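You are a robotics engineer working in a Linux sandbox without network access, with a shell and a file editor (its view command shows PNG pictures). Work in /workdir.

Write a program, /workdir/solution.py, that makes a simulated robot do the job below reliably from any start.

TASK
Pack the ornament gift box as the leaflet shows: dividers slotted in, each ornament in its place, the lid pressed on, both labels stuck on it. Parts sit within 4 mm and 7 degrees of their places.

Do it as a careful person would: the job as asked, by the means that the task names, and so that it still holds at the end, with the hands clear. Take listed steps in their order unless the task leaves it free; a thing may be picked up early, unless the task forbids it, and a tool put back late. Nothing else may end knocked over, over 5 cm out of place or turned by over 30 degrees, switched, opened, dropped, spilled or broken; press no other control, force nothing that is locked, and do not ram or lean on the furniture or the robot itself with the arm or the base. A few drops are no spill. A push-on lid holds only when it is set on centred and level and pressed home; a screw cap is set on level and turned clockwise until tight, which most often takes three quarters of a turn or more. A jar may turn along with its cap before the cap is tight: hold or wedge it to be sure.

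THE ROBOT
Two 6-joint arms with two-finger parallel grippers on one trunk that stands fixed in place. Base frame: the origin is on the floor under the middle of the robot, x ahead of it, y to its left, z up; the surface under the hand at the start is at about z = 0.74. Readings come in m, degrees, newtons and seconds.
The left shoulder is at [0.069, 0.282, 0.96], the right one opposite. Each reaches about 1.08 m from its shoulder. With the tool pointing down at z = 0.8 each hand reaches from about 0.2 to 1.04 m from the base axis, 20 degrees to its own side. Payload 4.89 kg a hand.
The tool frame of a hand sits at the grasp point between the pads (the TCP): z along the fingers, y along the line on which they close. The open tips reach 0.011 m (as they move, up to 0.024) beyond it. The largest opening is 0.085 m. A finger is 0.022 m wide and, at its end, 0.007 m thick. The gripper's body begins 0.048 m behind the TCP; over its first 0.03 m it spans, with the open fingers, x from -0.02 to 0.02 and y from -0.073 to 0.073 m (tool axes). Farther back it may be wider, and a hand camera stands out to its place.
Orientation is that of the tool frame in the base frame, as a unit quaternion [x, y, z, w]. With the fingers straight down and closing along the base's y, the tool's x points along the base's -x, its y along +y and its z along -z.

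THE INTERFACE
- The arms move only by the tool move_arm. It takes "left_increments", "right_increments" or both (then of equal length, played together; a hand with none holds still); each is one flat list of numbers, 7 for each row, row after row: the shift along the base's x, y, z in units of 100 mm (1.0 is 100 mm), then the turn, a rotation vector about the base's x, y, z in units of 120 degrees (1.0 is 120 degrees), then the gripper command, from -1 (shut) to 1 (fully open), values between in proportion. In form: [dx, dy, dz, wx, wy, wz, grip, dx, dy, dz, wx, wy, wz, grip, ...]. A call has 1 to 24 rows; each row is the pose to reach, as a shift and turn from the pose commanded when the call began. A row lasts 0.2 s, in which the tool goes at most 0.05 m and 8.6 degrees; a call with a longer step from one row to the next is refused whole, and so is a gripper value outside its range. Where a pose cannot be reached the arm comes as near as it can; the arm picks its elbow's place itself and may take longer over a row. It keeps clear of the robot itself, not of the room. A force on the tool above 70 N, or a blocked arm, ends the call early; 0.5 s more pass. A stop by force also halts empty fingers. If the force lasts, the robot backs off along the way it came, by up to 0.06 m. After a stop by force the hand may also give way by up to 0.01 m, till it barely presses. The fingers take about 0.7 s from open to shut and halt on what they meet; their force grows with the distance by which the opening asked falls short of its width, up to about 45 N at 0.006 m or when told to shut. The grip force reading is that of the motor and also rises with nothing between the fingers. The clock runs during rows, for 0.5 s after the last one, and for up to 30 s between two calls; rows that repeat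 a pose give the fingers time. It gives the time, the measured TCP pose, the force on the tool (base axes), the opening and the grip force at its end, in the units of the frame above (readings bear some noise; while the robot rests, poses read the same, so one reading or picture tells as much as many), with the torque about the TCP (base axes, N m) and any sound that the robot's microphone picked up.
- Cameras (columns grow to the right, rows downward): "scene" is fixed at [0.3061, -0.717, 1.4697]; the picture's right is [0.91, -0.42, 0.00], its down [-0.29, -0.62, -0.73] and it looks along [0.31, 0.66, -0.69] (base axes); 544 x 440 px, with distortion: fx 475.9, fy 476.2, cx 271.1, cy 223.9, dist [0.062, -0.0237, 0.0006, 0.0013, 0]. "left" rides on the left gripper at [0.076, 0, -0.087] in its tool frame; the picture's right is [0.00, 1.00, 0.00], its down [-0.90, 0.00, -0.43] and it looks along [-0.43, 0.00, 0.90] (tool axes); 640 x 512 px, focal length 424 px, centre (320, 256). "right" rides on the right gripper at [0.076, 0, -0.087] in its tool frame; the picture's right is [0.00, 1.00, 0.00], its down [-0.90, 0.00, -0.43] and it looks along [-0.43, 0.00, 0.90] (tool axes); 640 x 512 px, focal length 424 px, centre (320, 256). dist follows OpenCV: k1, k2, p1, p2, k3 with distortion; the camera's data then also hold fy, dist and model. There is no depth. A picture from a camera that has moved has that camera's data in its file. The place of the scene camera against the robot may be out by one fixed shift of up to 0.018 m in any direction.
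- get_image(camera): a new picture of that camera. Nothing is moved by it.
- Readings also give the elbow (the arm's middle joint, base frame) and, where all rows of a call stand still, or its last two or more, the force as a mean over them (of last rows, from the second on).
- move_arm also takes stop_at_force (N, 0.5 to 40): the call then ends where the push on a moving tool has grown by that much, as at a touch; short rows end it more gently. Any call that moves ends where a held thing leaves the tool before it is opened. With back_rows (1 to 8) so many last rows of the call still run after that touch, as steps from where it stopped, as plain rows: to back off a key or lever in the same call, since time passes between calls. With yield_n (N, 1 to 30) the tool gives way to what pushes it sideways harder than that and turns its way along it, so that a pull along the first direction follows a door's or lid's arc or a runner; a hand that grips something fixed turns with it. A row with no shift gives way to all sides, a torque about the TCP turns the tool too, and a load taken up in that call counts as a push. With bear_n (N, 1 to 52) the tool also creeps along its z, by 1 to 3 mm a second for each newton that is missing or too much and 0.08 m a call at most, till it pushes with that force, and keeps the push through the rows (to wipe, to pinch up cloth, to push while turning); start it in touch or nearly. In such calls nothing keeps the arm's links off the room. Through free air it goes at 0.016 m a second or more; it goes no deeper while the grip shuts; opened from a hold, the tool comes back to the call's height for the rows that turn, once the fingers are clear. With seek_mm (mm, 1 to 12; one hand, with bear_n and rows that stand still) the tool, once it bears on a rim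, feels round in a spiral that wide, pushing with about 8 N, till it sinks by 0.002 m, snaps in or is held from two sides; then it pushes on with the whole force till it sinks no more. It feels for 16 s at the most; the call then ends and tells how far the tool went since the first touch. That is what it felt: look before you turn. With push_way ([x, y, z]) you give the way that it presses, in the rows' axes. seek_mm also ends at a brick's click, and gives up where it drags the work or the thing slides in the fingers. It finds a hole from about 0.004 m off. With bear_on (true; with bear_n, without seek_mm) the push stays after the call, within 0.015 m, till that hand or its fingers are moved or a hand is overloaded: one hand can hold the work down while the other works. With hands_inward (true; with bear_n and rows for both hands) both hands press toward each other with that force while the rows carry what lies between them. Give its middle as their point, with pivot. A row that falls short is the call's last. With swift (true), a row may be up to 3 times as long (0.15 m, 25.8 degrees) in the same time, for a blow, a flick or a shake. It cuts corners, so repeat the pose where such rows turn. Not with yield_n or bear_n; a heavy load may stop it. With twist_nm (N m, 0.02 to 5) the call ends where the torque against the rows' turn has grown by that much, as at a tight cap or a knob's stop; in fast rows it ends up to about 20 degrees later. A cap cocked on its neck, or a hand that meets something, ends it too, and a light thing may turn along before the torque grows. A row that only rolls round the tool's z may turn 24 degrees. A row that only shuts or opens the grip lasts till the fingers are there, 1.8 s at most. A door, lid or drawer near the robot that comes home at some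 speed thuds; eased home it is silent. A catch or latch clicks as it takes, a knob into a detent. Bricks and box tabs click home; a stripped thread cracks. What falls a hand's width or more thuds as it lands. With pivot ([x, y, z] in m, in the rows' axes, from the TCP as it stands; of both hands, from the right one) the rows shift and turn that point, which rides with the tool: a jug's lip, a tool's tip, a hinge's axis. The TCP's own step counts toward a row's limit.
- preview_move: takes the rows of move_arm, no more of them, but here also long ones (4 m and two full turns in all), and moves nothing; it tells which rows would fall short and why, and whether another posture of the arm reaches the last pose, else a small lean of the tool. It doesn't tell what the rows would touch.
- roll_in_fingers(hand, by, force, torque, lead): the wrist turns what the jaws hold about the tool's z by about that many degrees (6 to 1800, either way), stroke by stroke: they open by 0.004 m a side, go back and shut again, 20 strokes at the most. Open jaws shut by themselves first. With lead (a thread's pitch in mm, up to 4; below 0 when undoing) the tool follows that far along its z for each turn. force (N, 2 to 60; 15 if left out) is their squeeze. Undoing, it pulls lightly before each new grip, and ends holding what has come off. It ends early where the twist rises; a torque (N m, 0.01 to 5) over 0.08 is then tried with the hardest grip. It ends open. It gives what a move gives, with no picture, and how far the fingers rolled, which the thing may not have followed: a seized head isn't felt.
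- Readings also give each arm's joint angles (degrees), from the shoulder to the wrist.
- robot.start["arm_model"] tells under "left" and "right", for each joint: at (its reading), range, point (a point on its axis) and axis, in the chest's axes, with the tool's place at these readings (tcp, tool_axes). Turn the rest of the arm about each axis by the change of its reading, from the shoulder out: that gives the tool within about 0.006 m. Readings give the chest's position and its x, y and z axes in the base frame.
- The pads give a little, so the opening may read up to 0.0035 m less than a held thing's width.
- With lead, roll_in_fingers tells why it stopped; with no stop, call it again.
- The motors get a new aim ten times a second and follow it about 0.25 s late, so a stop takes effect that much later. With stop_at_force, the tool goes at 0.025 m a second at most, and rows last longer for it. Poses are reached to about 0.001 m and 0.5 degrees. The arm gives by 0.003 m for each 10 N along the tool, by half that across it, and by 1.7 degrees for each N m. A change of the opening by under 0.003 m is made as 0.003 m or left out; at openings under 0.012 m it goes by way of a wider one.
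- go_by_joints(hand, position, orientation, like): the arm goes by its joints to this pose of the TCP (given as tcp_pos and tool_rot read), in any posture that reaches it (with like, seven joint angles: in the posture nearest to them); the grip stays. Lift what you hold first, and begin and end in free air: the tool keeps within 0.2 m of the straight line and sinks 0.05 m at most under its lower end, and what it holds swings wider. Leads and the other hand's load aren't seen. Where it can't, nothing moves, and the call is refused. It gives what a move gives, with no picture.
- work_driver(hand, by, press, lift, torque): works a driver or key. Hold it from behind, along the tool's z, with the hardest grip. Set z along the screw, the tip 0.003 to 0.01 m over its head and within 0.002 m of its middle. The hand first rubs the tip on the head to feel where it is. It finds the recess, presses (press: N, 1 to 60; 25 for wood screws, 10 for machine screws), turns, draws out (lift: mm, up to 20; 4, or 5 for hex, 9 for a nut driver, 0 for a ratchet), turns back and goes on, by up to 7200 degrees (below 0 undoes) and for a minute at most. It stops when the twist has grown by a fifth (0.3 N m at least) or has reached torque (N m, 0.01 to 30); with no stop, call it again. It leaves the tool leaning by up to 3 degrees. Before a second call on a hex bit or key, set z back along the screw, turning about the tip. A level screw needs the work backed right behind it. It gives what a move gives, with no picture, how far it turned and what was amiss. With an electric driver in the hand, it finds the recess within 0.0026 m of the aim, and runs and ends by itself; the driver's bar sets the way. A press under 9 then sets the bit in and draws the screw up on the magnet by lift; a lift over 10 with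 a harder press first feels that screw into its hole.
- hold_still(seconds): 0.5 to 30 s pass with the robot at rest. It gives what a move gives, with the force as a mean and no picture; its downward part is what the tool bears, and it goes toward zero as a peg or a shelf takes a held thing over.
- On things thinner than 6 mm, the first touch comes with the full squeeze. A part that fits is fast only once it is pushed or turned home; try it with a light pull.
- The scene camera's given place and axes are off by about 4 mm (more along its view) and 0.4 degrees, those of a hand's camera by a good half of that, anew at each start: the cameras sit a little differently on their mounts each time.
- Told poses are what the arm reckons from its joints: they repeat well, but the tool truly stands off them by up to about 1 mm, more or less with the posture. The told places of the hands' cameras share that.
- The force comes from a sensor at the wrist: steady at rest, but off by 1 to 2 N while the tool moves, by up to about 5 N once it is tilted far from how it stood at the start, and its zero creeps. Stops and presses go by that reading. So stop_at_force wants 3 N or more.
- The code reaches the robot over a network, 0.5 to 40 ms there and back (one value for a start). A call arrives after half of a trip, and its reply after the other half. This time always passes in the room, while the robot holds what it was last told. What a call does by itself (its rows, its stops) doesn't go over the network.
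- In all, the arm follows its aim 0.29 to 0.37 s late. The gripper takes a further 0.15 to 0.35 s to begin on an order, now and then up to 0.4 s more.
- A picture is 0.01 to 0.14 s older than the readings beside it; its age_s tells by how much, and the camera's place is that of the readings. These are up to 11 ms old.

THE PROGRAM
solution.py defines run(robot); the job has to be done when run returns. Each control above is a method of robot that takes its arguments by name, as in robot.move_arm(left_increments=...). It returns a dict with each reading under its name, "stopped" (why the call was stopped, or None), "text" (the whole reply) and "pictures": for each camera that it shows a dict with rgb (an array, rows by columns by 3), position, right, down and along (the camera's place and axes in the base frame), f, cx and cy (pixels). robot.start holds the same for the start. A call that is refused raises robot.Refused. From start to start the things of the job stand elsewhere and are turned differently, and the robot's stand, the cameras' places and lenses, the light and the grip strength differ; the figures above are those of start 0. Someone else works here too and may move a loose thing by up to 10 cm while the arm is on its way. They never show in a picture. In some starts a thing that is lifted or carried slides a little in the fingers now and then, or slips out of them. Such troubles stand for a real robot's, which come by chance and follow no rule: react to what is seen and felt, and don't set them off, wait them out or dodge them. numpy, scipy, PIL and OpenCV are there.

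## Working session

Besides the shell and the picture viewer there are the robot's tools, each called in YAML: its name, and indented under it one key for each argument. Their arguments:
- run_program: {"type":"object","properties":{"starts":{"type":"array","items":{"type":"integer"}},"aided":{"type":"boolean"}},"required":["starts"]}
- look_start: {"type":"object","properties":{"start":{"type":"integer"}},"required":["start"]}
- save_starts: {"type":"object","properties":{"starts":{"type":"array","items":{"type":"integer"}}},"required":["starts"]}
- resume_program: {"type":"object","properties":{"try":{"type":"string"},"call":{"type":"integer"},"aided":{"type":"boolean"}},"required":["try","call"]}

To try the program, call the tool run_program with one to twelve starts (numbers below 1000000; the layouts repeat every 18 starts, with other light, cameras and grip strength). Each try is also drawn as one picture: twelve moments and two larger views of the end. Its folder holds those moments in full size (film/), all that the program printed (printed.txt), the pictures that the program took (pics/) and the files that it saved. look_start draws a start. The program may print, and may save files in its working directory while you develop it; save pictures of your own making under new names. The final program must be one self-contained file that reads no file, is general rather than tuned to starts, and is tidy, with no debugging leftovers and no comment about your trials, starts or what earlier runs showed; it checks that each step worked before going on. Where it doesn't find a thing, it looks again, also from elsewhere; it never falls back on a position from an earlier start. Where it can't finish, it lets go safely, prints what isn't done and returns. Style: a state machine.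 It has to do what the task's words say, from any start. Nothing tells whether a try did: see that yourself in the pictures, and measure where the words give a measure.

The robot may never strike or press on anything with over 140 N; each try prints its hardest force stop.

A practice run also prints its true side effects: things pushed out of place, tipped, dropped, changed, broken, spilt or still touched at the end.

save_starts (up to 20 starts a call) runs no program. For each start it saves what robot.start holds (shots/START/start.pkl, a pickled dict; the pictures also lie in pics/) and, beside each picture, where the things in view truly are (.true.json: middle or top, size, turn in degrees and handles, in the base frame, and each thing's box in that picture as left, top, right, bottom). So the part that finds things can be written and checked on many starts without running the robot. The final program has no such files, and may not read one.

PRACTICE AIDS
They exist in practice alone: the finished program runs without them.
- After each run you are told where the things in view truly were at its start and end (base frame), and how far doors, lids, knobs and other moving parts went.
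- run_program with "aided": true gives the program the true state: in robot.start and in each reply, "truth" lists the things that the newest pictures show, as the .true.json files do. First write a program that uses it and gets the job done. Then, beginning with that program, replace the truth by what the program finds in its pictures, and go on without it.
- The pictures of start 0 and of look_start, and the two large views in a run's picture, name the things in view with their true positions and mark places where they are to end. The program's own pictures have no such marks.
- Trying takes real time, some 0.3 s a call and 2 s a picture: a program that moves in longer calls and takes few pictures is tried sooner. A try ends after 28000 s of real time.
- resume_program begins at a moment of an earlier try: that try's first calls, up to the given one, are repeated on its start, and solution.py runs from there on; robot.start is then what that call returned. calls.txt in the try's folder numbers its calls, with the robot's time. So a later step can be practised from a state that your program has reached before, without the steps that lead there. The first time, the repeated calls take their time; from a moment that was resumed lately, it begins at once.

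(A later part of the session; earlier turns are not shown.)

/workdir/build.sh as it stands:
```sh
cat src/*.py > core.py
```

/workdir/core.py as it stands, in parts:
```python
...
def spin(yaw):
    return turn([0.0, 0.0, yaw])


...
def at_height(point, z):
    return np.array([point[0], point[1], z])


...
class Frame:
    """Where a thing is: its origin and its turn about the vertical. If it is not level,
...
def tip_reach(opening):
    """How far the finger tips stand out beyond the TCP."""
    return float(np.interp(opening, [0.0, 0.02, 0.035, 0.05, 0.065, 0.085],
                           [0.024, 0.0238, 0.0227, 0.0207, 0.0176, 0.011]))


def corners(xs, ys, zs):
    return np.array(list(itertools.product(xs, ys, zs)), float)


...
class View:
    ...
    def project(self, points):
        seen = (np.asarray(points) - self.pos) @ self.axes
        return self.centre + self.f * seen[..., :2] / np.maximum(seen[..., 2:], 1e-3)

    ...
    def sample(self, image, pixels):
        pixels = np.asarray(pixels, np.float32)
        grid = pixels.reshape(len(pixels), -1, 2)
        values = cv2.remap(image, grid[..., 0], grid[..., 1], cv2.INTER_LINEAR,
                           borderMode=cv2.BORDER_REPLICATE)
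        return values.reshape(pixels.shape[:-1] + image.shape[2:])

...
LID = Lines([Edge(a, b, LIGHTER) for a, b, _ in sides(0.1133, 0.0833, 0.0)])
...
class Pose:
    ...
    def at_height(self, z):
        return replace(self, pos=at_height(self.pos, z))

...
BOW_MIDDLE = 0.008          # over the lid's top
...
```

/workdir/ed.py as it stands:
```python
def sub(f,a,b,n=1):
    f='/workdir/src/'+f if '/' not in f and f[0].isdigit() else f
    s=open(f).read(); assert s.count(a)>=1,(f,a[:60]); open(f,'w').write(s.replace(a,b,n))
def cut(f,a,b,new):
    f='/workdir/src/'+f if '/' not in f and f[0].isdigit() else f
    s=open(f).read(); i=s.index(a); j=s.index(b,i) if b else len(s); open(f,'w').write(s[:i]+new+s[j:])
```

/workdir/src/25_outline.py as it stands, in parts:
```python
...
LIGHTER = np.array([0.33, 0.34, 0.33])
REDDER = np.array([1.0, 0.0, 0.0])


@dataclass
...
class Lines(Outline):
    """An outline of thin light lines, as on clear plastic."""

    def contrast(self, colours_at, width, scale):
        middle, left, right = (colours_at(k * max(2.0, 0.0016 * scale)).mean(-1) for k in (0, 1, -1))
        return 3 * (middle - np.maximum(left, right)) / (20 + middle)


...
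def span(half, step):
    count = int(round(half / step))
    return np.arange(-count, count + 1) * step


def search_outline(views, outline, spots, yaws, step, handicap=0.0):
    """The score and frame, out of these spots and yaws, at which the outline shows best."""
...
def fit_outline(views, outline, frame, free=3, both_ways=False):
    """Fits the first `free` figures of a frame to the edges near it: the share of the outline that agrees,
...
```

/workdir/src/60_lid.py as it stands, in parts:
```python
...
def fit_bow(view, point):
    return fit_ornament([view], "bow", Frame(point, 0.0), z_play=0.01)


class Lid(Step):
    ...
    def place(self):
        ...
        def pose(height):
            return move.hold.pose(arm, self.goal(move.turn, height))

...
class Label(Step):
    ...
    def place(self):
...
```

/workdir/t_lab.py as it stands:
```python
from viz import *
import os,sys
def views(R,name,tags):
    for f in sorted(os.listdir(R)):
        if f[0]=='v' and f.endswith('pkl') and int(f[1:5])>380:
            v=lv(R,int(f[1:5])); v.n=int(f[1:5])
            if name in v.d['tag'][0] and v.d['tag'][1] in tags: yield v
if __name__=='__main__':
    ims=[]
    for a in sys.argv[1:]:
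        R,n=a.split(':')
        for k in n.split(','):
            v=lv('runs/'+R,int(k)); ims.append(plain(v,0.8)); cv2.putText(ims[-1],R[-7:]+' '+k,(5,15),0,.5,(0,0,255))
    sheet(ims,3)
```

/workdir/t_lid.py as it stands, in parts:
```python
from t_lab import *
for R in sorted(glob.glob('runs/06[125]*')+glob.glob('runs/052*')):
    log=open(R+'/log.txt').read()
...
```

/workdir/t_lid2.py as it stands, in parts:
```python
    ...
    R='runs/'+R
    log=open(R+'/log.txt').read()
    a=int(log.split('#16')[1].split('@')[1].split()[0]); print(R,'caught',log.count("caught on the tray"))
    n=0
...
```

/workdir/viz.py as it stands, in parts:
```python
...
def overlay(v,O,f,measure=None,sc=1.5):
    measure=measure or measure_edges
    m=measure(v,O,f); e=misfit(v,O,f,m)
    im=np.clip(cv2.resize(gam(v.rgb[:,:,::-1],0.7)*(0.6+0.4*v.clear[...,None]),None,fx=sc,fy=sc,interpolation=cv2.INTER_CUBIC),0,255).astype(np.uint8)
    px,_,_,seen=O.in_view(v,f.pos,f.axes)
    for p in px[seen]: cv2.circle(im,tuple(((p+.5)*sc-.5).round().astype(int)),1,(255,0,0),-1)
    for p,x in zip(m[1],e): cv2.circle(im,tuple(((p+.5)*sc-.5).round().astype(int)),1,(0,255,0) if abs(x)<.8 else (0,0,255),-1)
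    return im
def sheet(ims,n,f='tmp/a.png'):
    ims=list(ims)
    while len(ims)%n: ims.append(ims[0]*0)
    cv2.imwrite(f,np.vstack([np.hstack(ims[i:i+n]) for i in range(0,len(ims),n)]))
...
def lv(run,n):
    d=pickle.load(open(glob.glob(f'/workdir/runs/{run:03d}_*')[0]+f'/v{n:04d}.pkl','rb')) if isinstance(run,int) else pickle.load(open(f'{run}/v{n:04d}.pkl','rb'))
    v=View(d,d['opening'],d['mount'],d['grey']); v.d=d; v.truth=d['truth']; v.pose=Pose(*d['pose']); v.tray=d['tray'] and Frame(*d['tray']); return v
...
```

View /workdir/tmp/a.png

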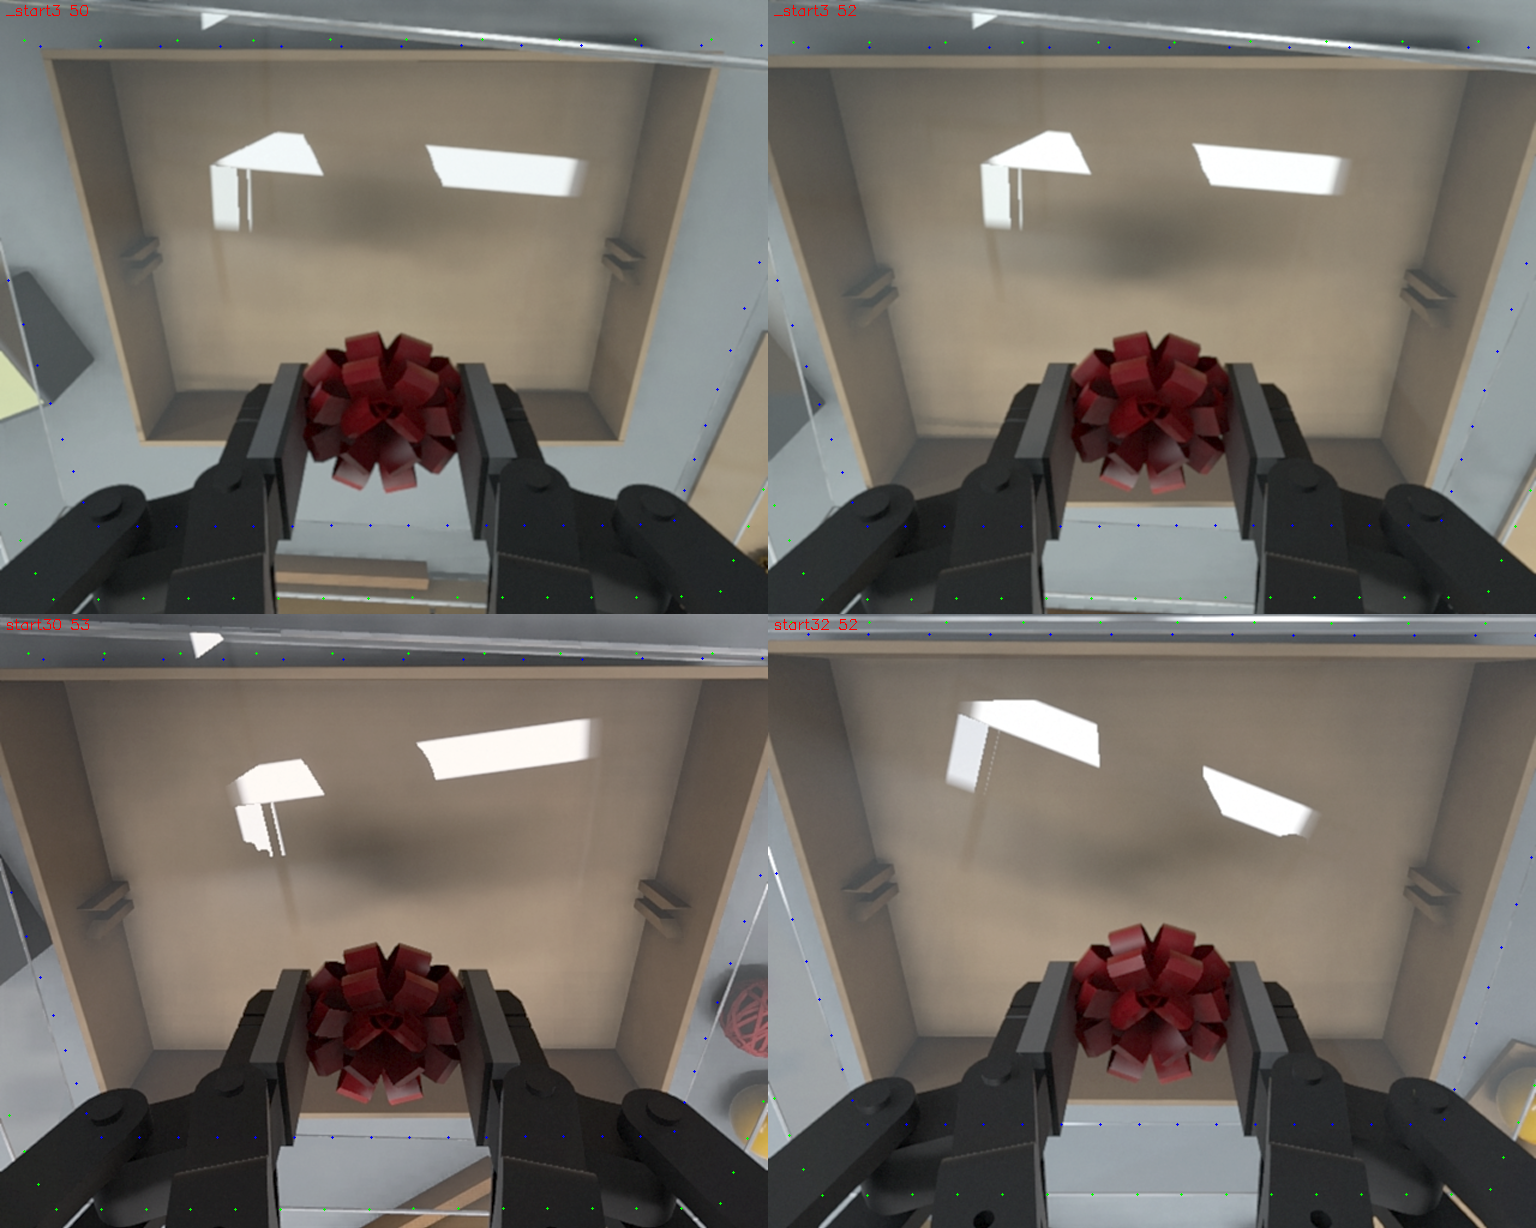

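```bash
cd /workdir && python3 - <<'E'
from ed import *
sub('src/25_outline.py','''"""An outline of thin light lines, as on clear plastic."""''','''"""An outline of thin white lines, as on clear plastic. Card has too little blue to pass for them."""''')
sub('src/25_outline.py','''0.0016 * scale)).mean(-1) for k''','''0.0016 * scale))[..., 2] for k''')
E
sh build.sh; cat > t_lid4.py <<'E'
from t_lab import *
import time
ims=[]
Rs=['runs/'+a for a in sys.argv[1:]] or sorted(glob.glob('runs/06[125]*')+glob.glob('runs/052*'))
for R in Rs:
    log=open(R+'/log.txt').read()
    if '#16' not in log: continue
    a=int(log.split('#16')[1].split('@')[1].split()[0]); n=0
    for f in sorted(os.listdir(R)):
        if f[0]=='v' and f.endswith('pkl') and a<int(f[1:5])<a+70:
            v=lv(R,int(f[1:5]))
            if v.d['tag']!=('the lid','place') or v.pose.pos[2]>.9: continue
            loc=lambda p:((p-v.pose.pos)@spin(v.pose.yaw)*1000).round(1)
            top=v.pose.pos[2]-tip_reach(.036)-.0025
            t0=time.time()
            sb,bow=fit_bow(v,at_height(v.pose.pos,top+BOW_MIDDLE))
            F=Frame(at_height(bow.pos,top),v.pose.yaw+90)
            spots=F.pos+corners(span(.003,.0006),span(.003,.0006),(0.,))
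            sc,H=search_outline([v],LID,spots,F.yaw+span(12,.25),.0006)
            sl,L=fit_outline([v],LID,H)
            s6,L6=fit_outline([v],LID,L,free=6)
            print('%-12s c%d %s bow %.2f %s | sc %.2f lid %.2f %s y%.1f | 6: %.2f %s y%.1f p%.1f r%.1f %.1fs'%(R[5:],log.count("caught on the tray"),f[1:5],sb,loc(bow.pos)[:2],sc,sl,loc(L.pos)[:2],L.yaw-F.yaw,s6,loc(L6.pos),L6.yaw-F.yaw,L6.pitch,L6.roll,time.time()-t0))
            if sys.argv[1:] and n==1: ims.append(overlay(v,LID,L6,sc=1.2))
            n+=1
            if n>1: break
if ims: sheet(ims,2)
E
python3 t_lid4.py
```

```text
052_start1   c0 0466 bow 0.93 [-2.4 -0.5] | sc 0.40 lid 0.35 [ 0.  -0.2] y-0.0 | 6: 0.38 [  0.   -0.6 -25.1] y-0.0 p-0.2 r0.1 0.3s
052_start1   c0 0468 bow 1.00 [-0.  -0.1] | sc 0.46 lid 0.44 [-0.1  0.2] y-0.0 | 6: 0.44 [ -0.1   0.2 -25.1] y-0.0 p-0.1 r0.1 0.4s
052_start2   c0 0425 bow 0.92 [-0.8  1. ] | sc 0.40 lid 0.42 [ 0.1 -0.7] y0.3 | 6: 0.50 [  0.1  -0.7 -25.1] y0.3 p-0.7 r-0.2 0.3s
052_start2   c0 0427 bow 1.00 [0.1 1.1] | sc 0.40 lid 0.45 [-0.1  4.1] y0.3 | 6: 0.50 [ -0.1   4.1 -25.1] y0.3 p-0.6 r-0.3 0.4s
052_start4   c0 0460 bow 0.98 [-1.3 -0.3] | sc 0.18 lid 0.31 [-0.6 -3.7] y2.3 | 6: 0.31 [ -0.6  -3.7 -25.1] y2.3 p-0.2 r0.0 0.3s
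052_start4   c0 0462 bow 1.00 [0.9 0.1] | sc 0.23 lid 0.35 [ 2.9 -2. ] y2.2 | 6: 0.35 [  2.9  -2.  -25.1] y2.2 p-0.0 r0.0 0.4s
052_start5   c0 0570 bow 0.93 [-1.7  1.8] | sc 0.38 lid 0.44 [-0.2  2.9] y0.0 | 6: 0.50 [ -0.3   2.9 -25.1] y0.0 p0.2 r-0.2 0.4s
052_start5   c0 0572 bow 1.00 [-0.1  1.4] | sc 0.30 lid 0.36 [-0.4  1.4] y0.1 | 6: 0.50 [ -0.4   1.4 -25.1] y0.1 p0.1 r-0.4 0.3s
052_start8   c0 0450 bow 0.93 [-0.5 -0. ] | sc 0.42 lid 0.37 [-0.5  0.4] y-0.0 | 6: 0.46 [ -0.6   1.  -25.1] y0.0 p0.5 r-0.4 0.3s
052_start8   c0 0452 bow 1.00 [0.1 0.5] | sc 0.42 lid 0.40 [-0.4  0.7] y-0.1 | 6: 0.47 [ -0.5   1.4 -25.1] y-0.0 p0.5 r-0.3 0.3s
061_start17  c0 0511 bow 0.89 [-1.1  0.6] | sc 0.37 lid 0.50 [-0.1  0.9] y0.2 | 6: 0.49 [ -0.1  -0.2 -25.1] y0.2 p-0.6 r-0.1 0.3s
061_start17  c0 0513 bow 1.00 [0.5 0.7] | sc 0.34 lid 0.33 [0.5 1.3] y-0.2 | 6: 0.35 [  0.5   0.6 -24.8] y-0.2 p-0.3 r0.2 0.4s
061_start3   c0 0425 bow 0.91 [-2.1 -1. ] | sc 0.45 lid 0.49 [-0.2 -1.1] y-0.1 | 6: 0.46 [ -0.2  -1.1 -25.1] y-0.1 p-0.2 r0.1 0.3s
061_start3   c0 0427 bow 1.00 [ 1.  -1.1] | sc 0.43 lid 0.36 [-0.2  1.9] y0.0 | 6: 0.51 [ -0.3   1.9 -25.1] y-0.0 p-0.4 r-0.4 0.3s
061_start9   c0 0448 bow 0.93 [0. 0.] | sc 0.19 lid 0.27 [ 1.6 -3. ] y0.3 | 6: 0.27 [  1.6  -3.  -25.1] y0.3 p0.0 r0.0 0.3s
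061_start9   c0 0450 bow 1.00 [2.  0.2] | sc 0.19 lid 0.26 [1.5 0.8] y0.3 | 6: 0.26 [  1.5   0.8 -25.1] y0.3 p0.0 r0.0 0.3s
062_start18  c0 0456 bow 0.96 [-1.7 -0.4] | sc 0.15 lid 0.28 [-0.1 -3.2] y-0.2 | 6: 0.36 [ -0.2  -3.2 -25.1] y-0.3 p-0.5 r-0.6 0.4s
062_start18  c0 0458 bow 1.00 [-0.   0.5] | sc 0.38 lid 0.32 [-0.4 -2.5] y-0.3 | 6: 0.44 [ -0.5  -2.5 -25.1] y-0.3 p0.2 r-0.3 0.4s
062_start24  c0 0469 bow 0.93 [-1.8  0.4] | sc 0.39 lid 0.37 [0.  0.7] y-0.2 | 6: 0.49 [ -0.    0.7 -25.1] y-0.2 p-0.5 r-0.6 0.3s
062_start24  c0 0471 bow 1.00 [-0.   0.8] | sc 0.41 lid 0.35 [-0.2  1.4] y-0.2 | 6: 0.49 [ -0.2   1.4 -25.1] y-0.2 p-0.5 r-0.5 0.4s
062_start25  c0 0465 bow 0.87 [-3.7 -1.1] | sc 0.26 lid 0.42 [-0.5 -4.1] y-0.3 | 6: 0.42 [ -0.5  -4.1 -25.1] y-0.3 p-0.6 r-0.0 0.3s
062_start25  c0 0467 bow 1.00 [-0.1 -0.8] | sc 0.33 lid 0.38 [-0.2  2.2] y-0.2 | 6: 0.42 [ -0.2   2.2 -25.1] y-0.2 p-0.1 r-0.2 0.3s
062_start28  c7 0477 bow 1.00 [0.5 0. ] | sc 0.09 lid 0.22 [1.3 0.2] y3.5 | 6: 0.38 [  1.2   0.2 -25.1] y3.5 p-0.2 r-0.6 0.3s
062_start28  c7 0479 bow 0.95 [0.4 0.2] | sc 0.29 lid 0.27 [1.2 2.6] y3.4 | 6: 0.40 [  1.1   2.6 -25.1] y3.4 p-0.0 r-0.3 0.3s
062_start29  c0 0425 bow 0.89 [ 0.  -0.4] | sc 0.27 lid 0.32 [ 0.4 -3.4] y0.2 | 6: 0.33 [  0.4  -3.4 -25.1] y0.2 p0.0 r0.1 0.3s
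062_start29  c0 0427 bow 1.00 [2.6 0.1] | sc 0.27 lid 0.36 [0.3 0.5] y0.2 | 6: 0.37 [  0.4   0.5 -25.1] y0.3 p1.0 r0.3 0.3s
062_start30  c0 0524 bow 0.93 [-0.5  0.3] | sc 0.27 lid 0.27 [-0.1  1. ] y0.3 | 6: 0.41 [ -0.2   1.  -25.1] y0.4 p0.3 r-0.6 0.3s
062_start30  c0 0526 bow 1.00 [ 0.9 -0.3] | sc 0.38 lid 0.51 [ 1.5 -0.2] y0.0 | 6: 0.51 [  1.5  -0.2 -25.1] y0.1 p0.5 r0.1 0.3s
062_start31  c1 0453 bow 0.91 [-1.  -0.2] | sc 0.30 lid 0.36 [-0.2 -1.4] y0.2 | 6: 0.42 [ -0.3  -0.1 -25.1] y0.2 p0.5 r-0.3 0.3s
062_start31  c1 0455 bow 1.00 [ 1.5 -0.6] | sc 0.12 lid 0.33 [ 3.1 -2. ] y0.3 | 6: 0.42 [  3.2  -2.  -25.1] y0.4 p2.2 r0.4 0.3s
062_start32  c0 0463 bow 0.92 [-1.5 -1.2] | sc 0.42 lid 0.53 [-0.5 -1.1] y0.1 | 6: 0.53 [ -0.4  -1.6 -24.8] y0.0 p-0.3 r0.3 0.3s
062_start32  c0 0465 bow 1.00 [-0.4 -1.3] | sc 0.41 lid 0.47 [-0.5 -1.3] y0.0 | 6: 0.47 [ -0.5  -1.3 -24.9] y0.1 p0.0 r0.1 0.3s
065_start18  c0 0054 bow 1.00 [0.4 0.5] | sc 0.24 lid 0.19 [0.1 1.1] y0.5 | 6: 0.42 [ -0.2   1.1 -25.1] y0.3 p-0.3 r-0.5 0.3s
065_start18  c0 0056 bow 1.00 [0.4 0.2] | sc 0.37 lid 0.29 [-0.1  0.1] y0.3 | 6: 0.45 [ -0.2   0.1 -25.1] y0.3 p-0.0 r-0.3 0.3s
065_start2   c0 0051 bow 1.00 [1.1 1.5] | sc 0.40 lid 0.40 [2.6 4.7] y0.1 | 6: 0.50 [  2.6   4.7 -25.1] y0.0 p-0.3 r0.3 0.4s
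065_start2   c0 0053 bow 1.00 [1.  1.2] | sc 0.35 lid 0.28 [0.7 4.2] y0.1 | 6: 0.42 [  0.6   4.2 -25.1] y0.1 p-0.4 r-0.5 0.3s
065_start24  c0 0050 bow 0.71 [4.2 0.6] | sc 0.06 lid 0.29 [3.3 1.6] y0.1 | 6: 0.31 [  3.3   1.6 -25.1] y0.2 p6.5 r1.6 0.4s
065_start24  c0 0052 bow 1.00 [-0.5  0.8] | sc 0.42 lid 0.45 [-1.   1.2] y-0.1 | 6: 0.50 [ -1.1   1.2 -25.1] y-0.1 p-0.3 r-0.2 0.3s
065_start29  c7 0051 bow 1.00 [3.1 0.6] | sc 0.29 lid 0.32 [0.7 2.2] y-3.1 | 6: 0.31 [  0.7   2.2 -25.1] y-3.2 p-1.7 r-0.1 0.4s
065_start29  c7 0053 bow 1.00 [2.8 0.9] | sc 0.22 lid 0.29 [0.4 1.3] y-3.0 | 6: 0.31 [  0.5   1.3 -25.1] y-3.0 p0.1 r0.3 0.4s
065_start3   c7 0050 bow 1.00 [ 2.2 -0.3] | sc 0.13 lid 0.27 [0.3 2.5] y-4.8 | 6: 0.27 [  0.3   2.5 -25.1] y-4.8 p0.0 r-0.0 0.3s
065_start3   c7 0052 bow 1.00 [ 2.3 -0.5] | sc 0.15 lid 0.27 [0.1 2.6] y-4.7 | 6: 0.27 [  0.1   2.6 -25.1] y-4.8 p-0.1 r-0.0 0.4s
065_start30  c1 0051 bow 1.00 [2.8 0.3] | sc 0.31 lid 0.37 [5.1 1.8] y0.1 | 6: 0.46 [  5.1   1.8 -25.1] y0.0 p-1.5 r0.2 0.4s
065_start30  c1 0053 bow 1.00 [ 2.5 -0.2] | sc 0.18 lid 0.27 [-0.2  1.8] y-1.9 | 6: 0.27 [ -0.2   1.8 -25.1] y-1.9 p-0.0 r0.0 0.3s
065_start31  c0 0050 bow 1.00 [ 0.6 -0.3] | sc 0.28 lid 0.36 [0.7 0.3] y0.3 | 6: 0.50 [  0.9   1.  -24.6] y0.3 p0.7 r1.0 0.3s
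065_start31  c0 0052 bow 1.00 [ 1.1 -0.1] | sc 0.43 lid 0.33 [ 0.9 -0.3] y0.2 | 6: 0.50 [  1.   -0.3 -25.1] y0.2 p-0.2 r0.4 0.4s
065_start32  c0 0050 bow 1.00 [-0.  -1.2] | sc 0.41 lid 0.37 [-0.4  1.5] y-0.1 | 6: 0.51 [ -0.5   1.5 -25.1] y-0.1 p-0.3 r-0.5 0.3s
065_start32  c0 0052 bow 1.00 [-0.  -1.4] | sc 0.26 lid 0.38 [-0.7 -0.7] y-0.0 | 6: 0.51 [ -0.7  -1.5 -24.3] y-0.1 p-0.0 r-0.0 0.4s
```

```bash
cd /workdir && cat mv.py | head -30; python3 mv.py 065:3 44 75; echo; python3 mv.py 065:29 52 58; echo; python3 mv.py 065:30 52 80; echo; python3 mv.py 052:4 461 475
```

```text
import re,sys,glob
r,s=sys.argv[1].split(':'); a,b=map(int,sys.argv[2:4])
for l in open(glob.glob('/workdir/runs/%03d_start%s'%(int(r),s))[0]+'/moves.txt'):
    m=re.match(r'(\d+) ',l)
    if m and a<=int(m[1])<=b: print(re.sub(r'\s+',' ',re.sub(r'T \[.*?\] ','',l) if len(sys.argv)<5 else l).replace('stop None','').replace('stopped in row','!').replace('hand): the','')[:140])
44 r t122 [ 685.2 -317.7 830.3] F [ 0.2 -0.4 -1.1] w 60.0 rows 1  
45 r t125 [ 684.9 -317.6 794.7] F [ 0.9 -0.2 -0.9] w 60.0 rows 9 stop 6 
46 r t127 [ 684.8 -317.6 794.8] F [ 0.6 -0.2 -0.9] w 38.9 rows 2  
47 r t128 [ 684.8 -317.6 794.8] F [ 0.5 0.1 -0.7] w 38.9 rows 2  
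48 r t130 [ 684.6 -317.5 854.9] F [ 0.1 -0.4 -0.9] w 38.9 rows 5  
49 r t133 [437.2 -62.7 881.8] F [ 0.5 -0.1 -1.2] w 38.9 rows 12  
51 r t135 [434.9 -62.5 847.3] F [ 0.2 -0.3 -1.2] w 38.9 rows 5  
53 r t136 [434.9 -62.5 847.4] F [ 0.4 -0.2 -1. ] w 38.9 rows 2  
54 r t138 [435.3 -62.6 837.4] F [ 0.3 -0.3 -0.7] w 38.9 rows 9 stop 4 ! 5 (right  force on the tool changed 
55 r t139 [435.5 -62.6 887.3] F [-0.7 0.2 -1.6] w 38.9 rows 5  
56 r t141 [435.4 -62.4 881.4] F [ 0.4 -0.7 -1.3] w 38.9 rows 5  
58 r t143 [435.3 -62.3 847.9] F [ 0.5 0.4 -1.3] w 38.9 rows 5  
60 r t145 [431.4 -59.3 851.7] F [ 0.1 -0.8 -1.1] w 38.9 rows 4  
61 r t146 [431.3 -58.8 843.7] F [ 0.3 0.2 -1.5] w 38.9 rows 3 stop 4 
62 r t150 [437. -63.4 843.6] F [ 0.3 -0.8 -1.3] w 38.9 rows 17  
63 r t151 [437.1 -63.5 838. ] F [-0.8 -0.4 -0.7] w 38.9 rows 2 stop 5 
64 r t152 [437.2 -63.4 837.3] F [ 0.4 -1.1 0.9] w 38.9 rows 6 stop 4 ! 3 (right  force on the tool changed 
65 r t154 [437.2 -63.5 887.6] F [ 0.4 -0.3 -1. ] w 38.9 rows 5  
66 r t155 [435.3 -62.2 881.7] F [ 0.1 -1.5 -0.2] w 38.9 rows 5  
68 r t157 [435.5 -62.1 847.5] F [-0.1 -0.3 -0.4] w 38.9 rows 5  
70 r t159 [440.1 -66.1 851.3] F [-0.6 -0.4 -0.6] w 38.9 rows 4  
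71 r t160 [440.1 -66.2 843.4] F [-0.2 -0.9 -0.4] w 38.9 rows 3 stop 4 
72 r t164 [434.6 -60.4 843. ] F [ 0.1 -0.5 -0.9] w 38.9 rows 17  
73 r t166 [433.9 -60.5 837.5] F [-0.6 -0.4 -0.8] w 38.9 rows 2 stop 5 
74 r t166 [434.1 -60.5 837.2] F [-0.3 -1. -0.3] w 38.9 rows 6 stop 4 ! 2 (right  force on the tool changed 
75 r t168 [433.9 -60.6 887.9] F [-0.7 -0.8 -1.2] w 38.9 rows 5  

52 r t136 [425.4 -65.1 847.1] F [0.2 0.5 0. ] w 38.9 rows 5  
54 r t138 [425.4 -65.1 847.2] F [ 0.1 0.6 -0.1] w 38.9 rows 2  
55 r t139 [425.6 -65.2 837. ] F [0.7 0.7 0.8] w 38.9 rows 9 stop 4 ! 6 (right  force on the tool changed 
56 r t141 [425.8 -65. 886.9] F [ 0.2 0.4 -0.9] w 38.9 rows 5  
57 r t143 [425.9 -65. 881.5] F [ 1. 1.1 -0.1] w 38.9 rows 5  

52 r t132 [549.6 -71.8 847.9] F [0.4 0.5 0.1] w 38.7 rows 5  
54 r t134 [549.7 -71.2 847.7] F [ 0.3 0.1 -0.2] w 38.7 rows 2  
55 r t135 [550.1 -71.1 835.4] F [ 0.1 0.3 -0.5] w 38.7 rows 9 stop 4 ! 6 (right  force on the tool changed 
56 r t137 [549.9 -71.4 886. ] F [ 0. 0.3 -0.4] w 38.7 rows 5  
57 r t138 [549.9 -71.5 881.5] F [ 0. 0.2 -0.4] w 38.7 rows 5  
59 r t140 [549.6 -72.2 847.5] F [0.2 0.3 0. ] w 38.7 rows 5  
61 r t142 [546.2 -67.2 851.2] F [ 0.5 -0.3 -0.5] w 38.7 rows 4  
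62 r t143 [546.4 -67.1 843.9] F [0.5 0.2 0.3] w 38.7 rows 3 stop 4 
63 r t147 [551.2 -73.3 843.6] F [-0.4 0.6 -0.3] w 38.7 rows 17  
64 r t148 [550.4 -73.2 837. ] F [ 0.2 0.1 -0.2] w 38.7 rows 2 stop 5 
65 r t150 [550.4 -73.2 815.6] F [0.5 0.1 0. ] w 38.7 rows 6 stop 4 
66 r t151 [550.5 -73.1 813.7] F [0.1 0. 0.2] w 38.7 rows 3  
67 r t152 [550.4 -73.2 812.8] F [0.2 0.2 0.2] w 38.7 rows 2  
68 r t153 [550.7 -73.2 811.4] F [1.3 0.2 1.5] w 38.7 rows 2  
69 r t154 [550.8 -73.1 810. ] F [1.2 0.1 2.2] w 38.7 rows 2  
70 r t155 [550.9 -73.1 809.6] F [1.2 0. 4.1] w 38.7 rows 2  
71 r t156 [550.9 -73.4 808.4] F [ 0.5 -0.4 5.2] w 38.7 rows 2  
72 r t158 [550.9 -73.3 811.2] F [ 0.5 0.1 -1. ] w 38.7 rows 3  
73 r t159 [550.9 -73.3 811.2] F [ 0.4 0.3 -0.3] w 60.1 rows 2  
74 r t160 [550.7 -73.4 862.1] F [ 0.2 0.1 -0.6] w 60.1 rows 4  
75 r t162 [531.3 -74. 974. ] F [-0.4 -1. -0.8] w 85.1 rows 7  
77 r t165 [ 533.5 -282.1 912.1] F [-0.3 -0.2 -0.2] w 85.1 rows 9  
79 r t168 [ 399.8 -459.4 1079.6] F [ 0.3 0.4 -0.1] w 85.1 rows 10  

461 r t846 [566.5 -7.4 847.4] F [ 0. 0.2 -0.2] w 38.8 rows 5  
463 r t847 [564.6 -6. 847.3] F [0.2 0.6 0.1] w 38.8 rows 2  
464 r t850 [565.2 -5.7 816.1] F [ 0.1 0.6 -0.3] w 38.8 rows 9 stop 4 
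465 r t851 [565.2 -5.5 813.9] F [-0.2 0.7 -1.1] w 38.8 rows 3  
466 r t852 [565.4 -5.5 811.8] F [ 0.4 0.6 -1.2] w 38.8 rows 2  
467 r t853 [565.3 -5.6 810.8] F [ 0.2 0.9 -1.4] w 38.8 rows 2  
468 r t854 [564.9 -5.7 810.3] F [0.2 1. 1.9] w 38.8 rows 2  
469 r t855 [565.1 -5.4 810.1] F [0. 1.1 3.9] w 38.8 rows 2  
470 r t856 [565. -5.4 809.2] F [-0.9 -0.4 6.1] w 38.8 rows 2  
471 r t857 [564.7 -5.5 810.9] F [ 0.1 1. -2.4] w 38.8 rows 3  
472 r t858 [564.8 -5.5 811.6] F [-0.3 1.3 -1. ] w 60.4 rows 2  
473 r t860 [564.6 -5.6 861.9] F [-0.8 0.5 -0.1] w 60.4 rows 4  
474 r t862 [552.4 9.9 974.2] F [ 0.1 0.6 -0.4] w 85.2 rows 7  
```

```bash
cd /workdir && python3 - <<'E'
from ed import *
sub('src/25_outline.py','''0.0016 * scale))[..., 2] for k''','''0.0016 * scale)) @ BLUISH for k''')
sub('src/25_outline.py','''REDDER = np.array([1.0, 0.0, 0.0])
''','''REDDER = np.array([1.0, 0.0, 0.0])
BLUISH = np.array([-1.0, 0.0, 2.0])
''')
sub('src/25_outline.py','''np.maximum(left, right)) / (20 + middle)''','''np.maximum(left, right)) / (20 + np.abs(middle))''')
E
sh build.sh; python3 t_lid4.py | awk '{print $1,$2,$3}' > tmp/l1; python3 t_lid4.py | cut -d'|' -f1,2 | cut -c1-100; cat > t_lid5.py <<'E'
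from t_lab import *
ims=[]
for a in sys.argv[1:]:
    R,k=a.split(':'); v=lv('runs/'+R,int(k))
    top=v.pose.pos[2]-tip_reach(.036)-.0025
    F=Frame(at_height(v.pose.pos,top),v.pose.yaw)
    g=np.stack(np.meshgrid(np.arange(.1,.065,-.0002),np.arange(.1,-.1,-.0002),indexing='ij'),-1); P=F.place(np.concatenate([g,0*g[...,:1]],-1))
    im=np.clip(gam(v.sample(v.rgb,v.project(P))[:,:,::-1],.7),0,255).astype(np.uint8).copy()
    im[int((.1-.0833)/.0002),::8]=(0,255,0); cv2.putText(im,a,(5,165),0,.5,(0,0,255)); ims.append(im)
sheet(ims,1)
E
python3 t_lid5.py 065_start32:52 065_start30:53 062_start31:455 062_start29:427 061_start9:450 065_start24:50 062_start18:456
```

```text
052_start1   c0 0466 bow 0.93 [-2.4 -0.5] | sc 0.42 lid 0.37 [0. 2.] y-0.1 
052_start1   c0 0468 bow 1.00 [-0.  -0.1] | sc 0.48 lid 0.40 [0.  0.1] y-0.1 
052_start2   c0 0425 bow 0.92 [-0.8  1. ] | sc 0.41 lid 0.46 [ 0.1 -0.7] y0.3 
052_start2   c0 0427 bow 1.00 [0.1 1.1] | sc 0.39 lid 0.45 [-0.1  4.1] y0.3 
052_start4   c0 0460 bow 0.98 [-1.3 -0.3] | sc 0.17 lid 0.28 [-0.6 -3.7] y2.3 
052_start4   c0 0462 bow 1.00 [0.9 0.1] | sc 0.17 lid 0.33 [3.5 1.9] y2.3 
052_start5   c0 0570 bow 0.93 [-1.7  1.8] | sc 0.37 lid 0.42 [-0.3  2.9] y0.0 
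052_start5   c0 0572 bow 1.00 [-0.1  1.4] | sc 0.25 lid 0.36 [-0.4  2.2] y0.1 
052_start8   c0 0450 bow 0.93 [-0.5 -0. ] | sc 0.43 lid 0.32 [-0.5  0.5] y-0.1 
052_start8   c0 0452 bow 1.00 [0.1 0.5] | sc 0.44 lid 0.40 [-0.4  0.8] y-0.1 
061_start17  c0 0511 bow 0.89 [-1.1  0.6] | sc 0.39 lid 0.50 [-0.1  1. ] y0.2 
061_start17  c0 0513 bow 1.00 [0.5 0.7] | sc 0.37 lid 0.29 [ 0.5 -2.3] y-0.2 
061_start3   c0 0425 bow 0.91 [-2.1 -1. ] | sc 0.47 lid 0.51 [-0.2  1.9] y-0.1 
061_start3   c0 0427 bow 1.00 [ 1.  -1.1] | sc 0.42 lid 0.38 [-0.2  1.9] y0.1 
061_start9   c0 0448 bow 0.93 [0. 0.] | sc 0.25 lid 0.28 [ 1.6 -3. ] y0.3 
061_start9   c0 0450 bow 1.00 [2.  0.2] | sc 0.27 lid 0.27 [1.5 3.2] y0.3 
062_start18  c0 0456 bow 0.96 [-1.7 -0.4] | sc 0.16 lid 0.33 [ 1.4 -2.6] y-0.4 
062_start18  c0 0458 bow 1.00 [-0.   0.5] | sc 0.39 lid 0.35 [-0.4 -0.7] y-0.3 
062_start24  c0 0469 bow 0.93 [-1.8  0.4] | sc 0.42 lid 0.36 [0.  0.7] y-0.2 
062_start24  c0 0471 bow 1.00 [-0.   0.8] | sc 0.44 lid 0.37 [-0.2  2. ] y-0.2 
062_start25  c0 0465 bow 0.87 [-3.7 -1.1] | sc 0.29 lid 0.42 [-0.5 -4.1] y-0.3 
062_start25  c0 0467 bow 1.00 [-0.1 -0.8] | sc 0.36 lid 0.40 [-0.3  2.2] y-0.2 
062_start28  c7 0477 bow 1.00 [0.5 0. ] | sc 0.06 lid 0.19 [-0.6 -1.5] y3.3 
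062_start28  c7 0479 bow 0.95 [0.4 0.2] | sc 0.23 lid 0.22 [1.1 2.6] y3.5 
062_start29  c0 0425 bow 0.89 [ 0.  -0.4] | sc 0.25 lid 0.32 [ 0.4 -3.4] y0.2 
062_start29  c0 0427 bow 1.00 [2.6 0.1] | sc 0.28 lid 0.36 [ 0.3 -0.1] y0.2 
062_start30  c0 0524 bow 0.93 [-0.5  0.3] | sc 0.30 lid 0.29 [-0.2 -0.9] y0.3 
062_start30  c0 0526 bow 1.00 [ 0.9 -0.3] | sc 0.38 lid 0.49 [ 1.5 -0.2] y0.1 
062_start31  c1 0453 bow 0.91 [-1.  -0.2] | sc 0.28 lid 0.31 [-0.2 -0.2] y0.2 
062_start31  c1 0455 bow 1.00 [ 1.5 -0.6] | sc 0.09 lid 0.26 [-0.1 -4.1] y3.0 
062_start32  c0 0463 bow 0.92 [-1.5 -1.2] | sc 0.39 lid 0.51 [-0.5 -1.2] y0.1 
062_start32  c0 0465 bow 1.00 [-0.4 -1.3] | sc 0.37 lid 0.46 [-0.5 -1.5] y0.1 
065_start18  c0 0054 bow 1.00 [0.4 0.5] | sc 0.22 lid 0.18 [0.  1.1] y0.5 
065_start18  c0 0056 bow 1.00 [0.4 0.2] | sc 0.38 lid 0.27 [-0.2  0.1] y0.3 
065_start2   c0 0051 bow 1.00 [1.1 1.5] | sc 0.40 lid 0.41 [2.6 4.7] y0.0 
065_start2   c0 0053 bow 1.00 [1.  1.2] | sc 0.34 lid 0.35 [0.7 3.6] y0.1 
065_start24  c0 0050 bow 0.71 [4.2 0.6] | sc -0.02 lid 0.08 [6.9 2.3] y1.1 
065_start24  c0 0052 bow 1.00 [-0.5  0.8] | sc 0.45 lid 0.49 [-1.   1.2] y-0.1 
065_start29  c7 0051 bow 1.00 [3.1 0.6] | sc 0.27 lid 0.32 [0.7 2.2] y-3.1 
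065_start29  c7 0053 bow 1.00 [2.8 0.9] | sc 0.22 lid 0.29 [0.4 0.7] y-3.0 
065_start3   c7 0050 bow 1.00 [ 2.2 -0.3] | sc 0.12 lid 0.27 [0.3 2.3] y-4.8 
065_start3   c7 0052 bow 1.00 [ 2.3 -0.5] | sc 0.15 lid 0.27 [0.1 2.1] y-4.7 
065_start30  c1 0051 bow 1.00 [2.8 0.3] | sc 0.14 lid 0.28 [5.  1.8] y0.1 
065_start30  c1 0053 bow 1.00 [ 2.5 -0.2] | sc 0.18 lid 0.23 [-0.2  1.8] y-1.9 
065_start31  c0 0050 bow 1.00 [ 0.6 -0.3] | sc 0.37 lid 0.37 [0.7 0.3] y0.2 
065_start31  c0 0052 bow 1.00 [ 1.1 -0.1] | sc 0.45 lid 0.32 [ 0.9 -0.2] y0.2 
065_start32  c0 0050 bow 1.00 [-0.  -1.2] | sc 0.40 lid 0.37 [-0.4  1.5] y-0.1 
065_start32  c0 0052 bow 1.00 [-0.  -1.4] | sc 0.23 lid 0.37 [-0.7 -1.7] y-0.1 
```

View /workdir/tmp/a.png

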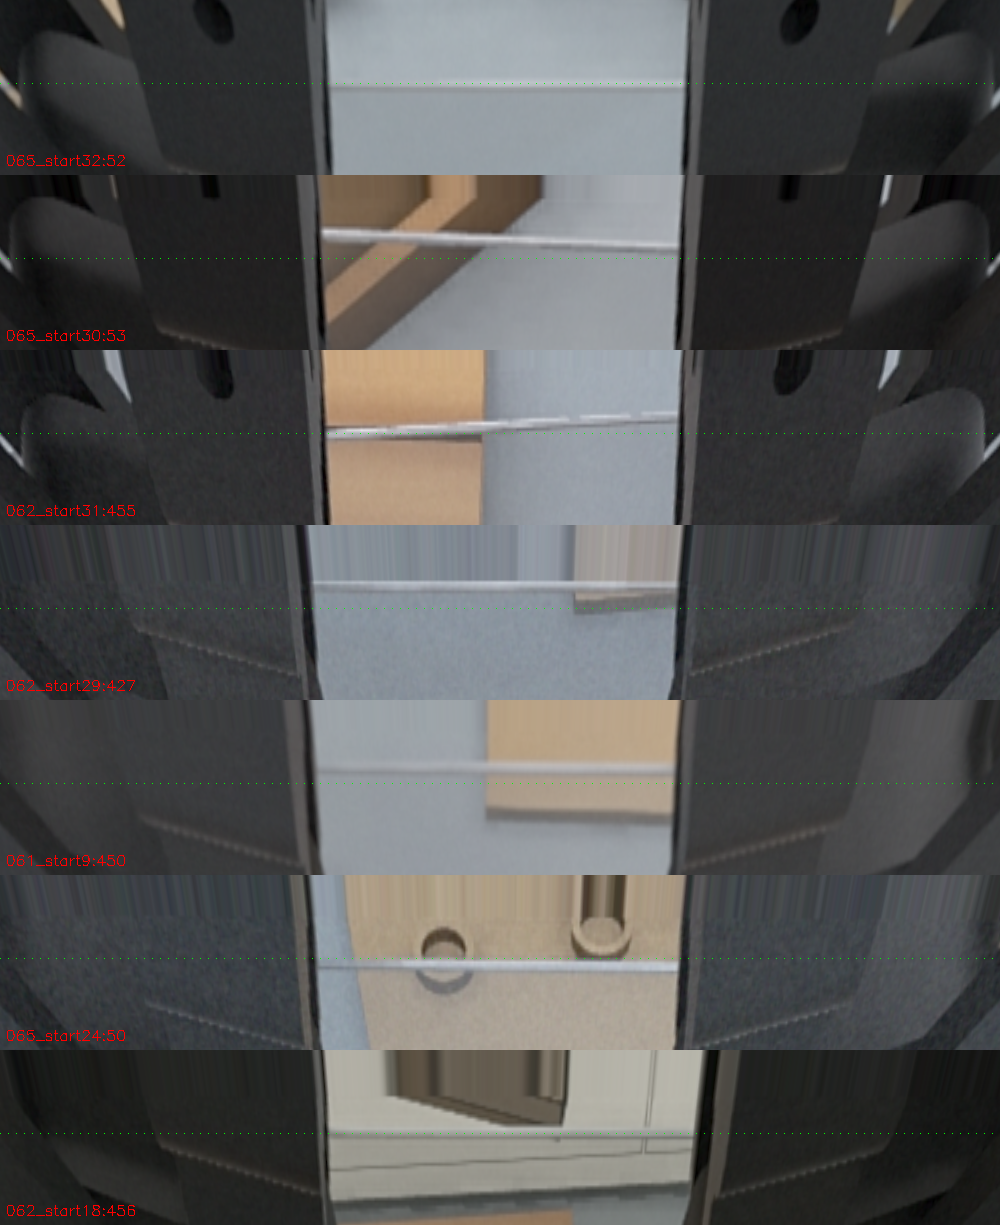

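```bash
cd /workdir && python3 - <<'E'
from ed import *
sub('t_lid4.py','''spots=F.pos+corners(span(.003,.0006),span(.003,.0006),(0.,))''','''spots=F.pos+corners(span(.005,.0006),(0.,),span(.005,.0008))@spin(v.pose.yaw).T''')
sub('t_lid4.py','''sl,L=fit_outline([v],LID,H)''','''sl,L=fit_outline([v],LID,H,free=4)''')
sub('t_lid4.py','''sl,loc(L.pos)[:2],L.yaw-F.yaw''','''sl,loc(L.pos),L.yaw-F.yaw''')
E
python3 t_lid4.py | sed 's/| 6:.* r[-0-9.]* //' | cut -c1-110
```

```text
052_start1   c0 0466 bow 0.93 [-2.4 -0.5] | sc 0.42 lid 0.40 [  0.   -0.1 -25.3] y-0.1 0.6s
052_start1   c0 0468 bow 1.00 [-0.  -0.1] | sc 0.47 lid 0.49 [  0.    0.5 -25.4] y-0.1 0.6s
052_start2   c0 0425 bow 0.92 [-0.8  1. ] | sc 0.30 lid 0.42 [  0.   1. -25.] y0.3 0.6s
052_start2   c0 0427 bow 1.00 [0.1 1.1] | sc 0.39 lid 0.45 [  1.8   1.1 -26.3] y0.3 0.6s
052_start4   c0 0460 bow 0.98 [-1.3 -0.3] | sc 0.32 lid 0.32 [ -0.6  -0.3 -22.7] y2.3 0.6s
052_start4   c0 0462 bow 1.00 [0.9 0.1] | sc 0.30 lid 0.28 [ -0.5   0.1 -21.1] y2.3 0.6s
052_start5   c0 0570 bow 0.93 [-1.7  1.8] | sc 0.31 lid 0.46 [ -0.2   1.8 -24.7] y0.0 0.6s
052_start5   c0 0572 bow 1.00 [-0.1  1.4] | sc 0.33 lid 0.49 [ -0.3   1.4 -24.4] y0.1 0.6s
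052_start8   c0 0450 bow 0.93 [-0.5 -0. ] | sc 0.41 lid 0.40 [ -0.5  -0.1 -24.6] y-0.0 0.6s
052_start8   c0 0452 bow 1.00 [0.1 0.5] | sc 0.41 lid 0.46 [ -0.4   0.5 -24.7] y-0.1 0.6s
061_start17  c0 0511 bow 0.89 [-1.1  0.6] | sc 0.37 lid 0.53 [ -0.1   0.9 -25. ] y0.2 0.6s
061_start17  c0 0513 bow 1.00 [0.5 0.7] | sc 0.34 lid 0.32 [  0.5   1.4 -25.1] y-0.2 0.6s
061_start3   c0 0425 bow 0.91 [-2.1 -1. ] | sc 0.46 lid 0.50 [ -0.1  -1.  -24.9] y-0.1 0.6s
061_start3   c0 0427 bow 1.00 [ 1.  -1.1] | sc 0.43 lid 0.50 [ -0.2  -1.1 -24.6] y0.0 0.6s
061_start9   c0 0448 bow 0.93 [0. 0.] | sc 0.30 lid 0.37 [  1.6   0.  -23.8] y0.3 0.6s
061_start9   c0 0450 bow 1.00 [2.  0.2] | sc 0.36 lid 0.36 [  1.6   0.2 -23.9] y0.3 0.6s
062_start18  c0 0456 bow 0.96 [-1.7 -0.4] | sc 0.29 lid 0.33 [ -0.1   0.5 -24.3] y-0.2 0.6s
062_start18  c0 0458 bow 1.00 [-0.   0.5] | sc 0.37 lid 0.45 [ -0.4   0.5 -24.7] y-0.3 0.6s
062_start24  c0 0469 bow 0.93 [-1.8  0.4] | sc 0.43 lid 0.47 [  0.    0.4 -24.4] y-0.2 0.6s
062_start24  c0 0471 bow 1.00 [-0.   0.8] | sc 0.43 lid 0.49 [ -0.2   0.8 -24.5] y-0.2 0.6s
062_start25  c0 0465 bow 0.87 [-3.7 -1.1] | sc 0.28 lid 0.36 [ -0.5  -1.1 -25. ] y-0.3 0.6s
062_start25  c0 0467 bow 1.00 [-0.1 -0.8] | sc 0.33 lid 0.38 [ -0.3  -0.8 -25.1] y-0.2 0.6s
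062_start28  c7 0477 bow 1.00 [0.5 0. ] | sc 0.26 lid 0.33 [ -0.6   0.  -23. ] y3.4 0.6s
062_start28  c7 0479 bow 0.95 [0.4 0.2] | sc 0.26 lid 0.33 [ -0.5   0.2 -23.3] y3.3 0.6s
062_start29  c0 0425 bow 0.89 [ 0.  -0.4] | sc 0.31 lid 0.36 [  0.   -0.4 -30.1] y0.2 0.6s
062_start29  c0 0427 bow 1.00 [2.6 0.1] | sc 0.30 lid 0.29 [  0.6   0.1 -20.3] y0.2 0.6s
062_start30  c0 0524 bow 0.93 [-0.5  0.3] | sc 0.33 lid 0.41 [ -0.2   0.1 -24.4] y0.3 0.6s
062_start30  c0 0526 bow 1.00 [ 0.9 -0.3] | sc 0.39 lid 0.40 [ -0.3   0.1 -23.8] y0.1 0.6s
062_start31  c1 0453 bow 0.91 [-1.  -0.2] | sc 0.25 lid 0.40 [ -0.2  -0.6 -24.6] y0.3 0.6s
062_start31  c1 0455 bow 1.00 [ 1.5 -0.6] | sc 0.29 lid 0.36 [ -0.2  -0.6 -23.5] y3.0 0.6s
062_start32  c0 0463 bow 0.92 [-1.5 -1.2] | sc 0.39 lid 0.49 [ -0.5  -1.2 -25.1] y0.1 0.6s
062_start32  c0 0465 bow 1.00 [-0.4 -1.3] | sc 0.37 lid 0.46 [ -0.5  -1.5 -25. ] y0.1 0.6s
065_start18  c0 0054 bow 1.00 [0.4 0.5] | sc 0.27 lid 0.35 [ -0.1   0.5 -24.5] y0.3 0.6s
065_start18  c0 0056 bow 1.00 [0.4 0.2] | sc 0.38 lid 0.44 [ -0.2   0.2 -24.6] y0.2 0.6s
065_start2   c0 0051 bow 1.00 [1.1 1.5] | sc 0.32 lid 0.41 [  0.7   1.8 -24.3] y0.1 0.6s
065_start2   c0 0053 bow 1.00 [1.  1.2] | sc 0.36 lid 0.49 [  2.6   1.2 -25.8] y0.1 0.6s
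065_start24  c0 0050 bow 0.71 [4.2 0.6] | sc 0.17 lid 0.27 [ -0.4   0.6 -25.7] y-0.9 0.6s
065_start24  c0 0052 bow 1.00 [-0.5  0.8] | sc 0.44 lid 0.50 [ -1.    0.8 -24.9] y-0.1 0.6s
065_start29  c7 0051 bow 1.00 [3.1 0.6] | sc 0.32 lid 0.31 [  0.8   0.6 -22.3] y-3.1 0.6s
065_start29  c7 0053 bow 1.00 [2.8 0.9] | sc 0.28 lid 0.29 [  0.6   0.9 -21.9] y-3.0 0.6s
065_start3   c7 0050 bow 1.00 [ 2.2 -0.3] | sc 0.41 lid 0.44 [  0.3   0.5 -23.2] y-4.8 0.6s
065_start3   c7 0052 bow 1.00 [ 2.3 -0.5] | sc 0.39 lid 0.42 [  0.1  -0.1 -22.6] y-4.7 0.6s
065_start30  c1 0051 bow 1.00 [2.8 0.3] | sc 0.38 lid 0.38 [  0.4   0.3 -22.3] y-2.0 0.6s
065_start30  c1 0053 bow 1.00 [ 2.5 -0.2] | sc 0.34 lid 0.38 [ -0.2  -0.2 -22.1] y-2.1 0.6s
065_start31  c0 0050 bow 1.00 [ 0.6 -0.3] | sc 0.45 lid 0.53 [  0.7   0.1 -25.9] y0.2 0.6s
065_start31  c0 0052 bow 1.00 [ 1.1 -0.1] | sc 0.44 lid 0.49 [  0.9   0.3 -25.6] y0.2 0.6s
065_start32  c0 0050 bow 1.00 [-0.  -1.2] | sc 0.38 lid 0.54 [ -0.4  -1.4 -24.4] y-0.1 0.6s
065_start32  c0 0052 bow 1.00 [-0.  -1.4] | sc 0.38 lid 0.49 [ -0.7  -1.6 -24.3] y-0.1 0.6s
```

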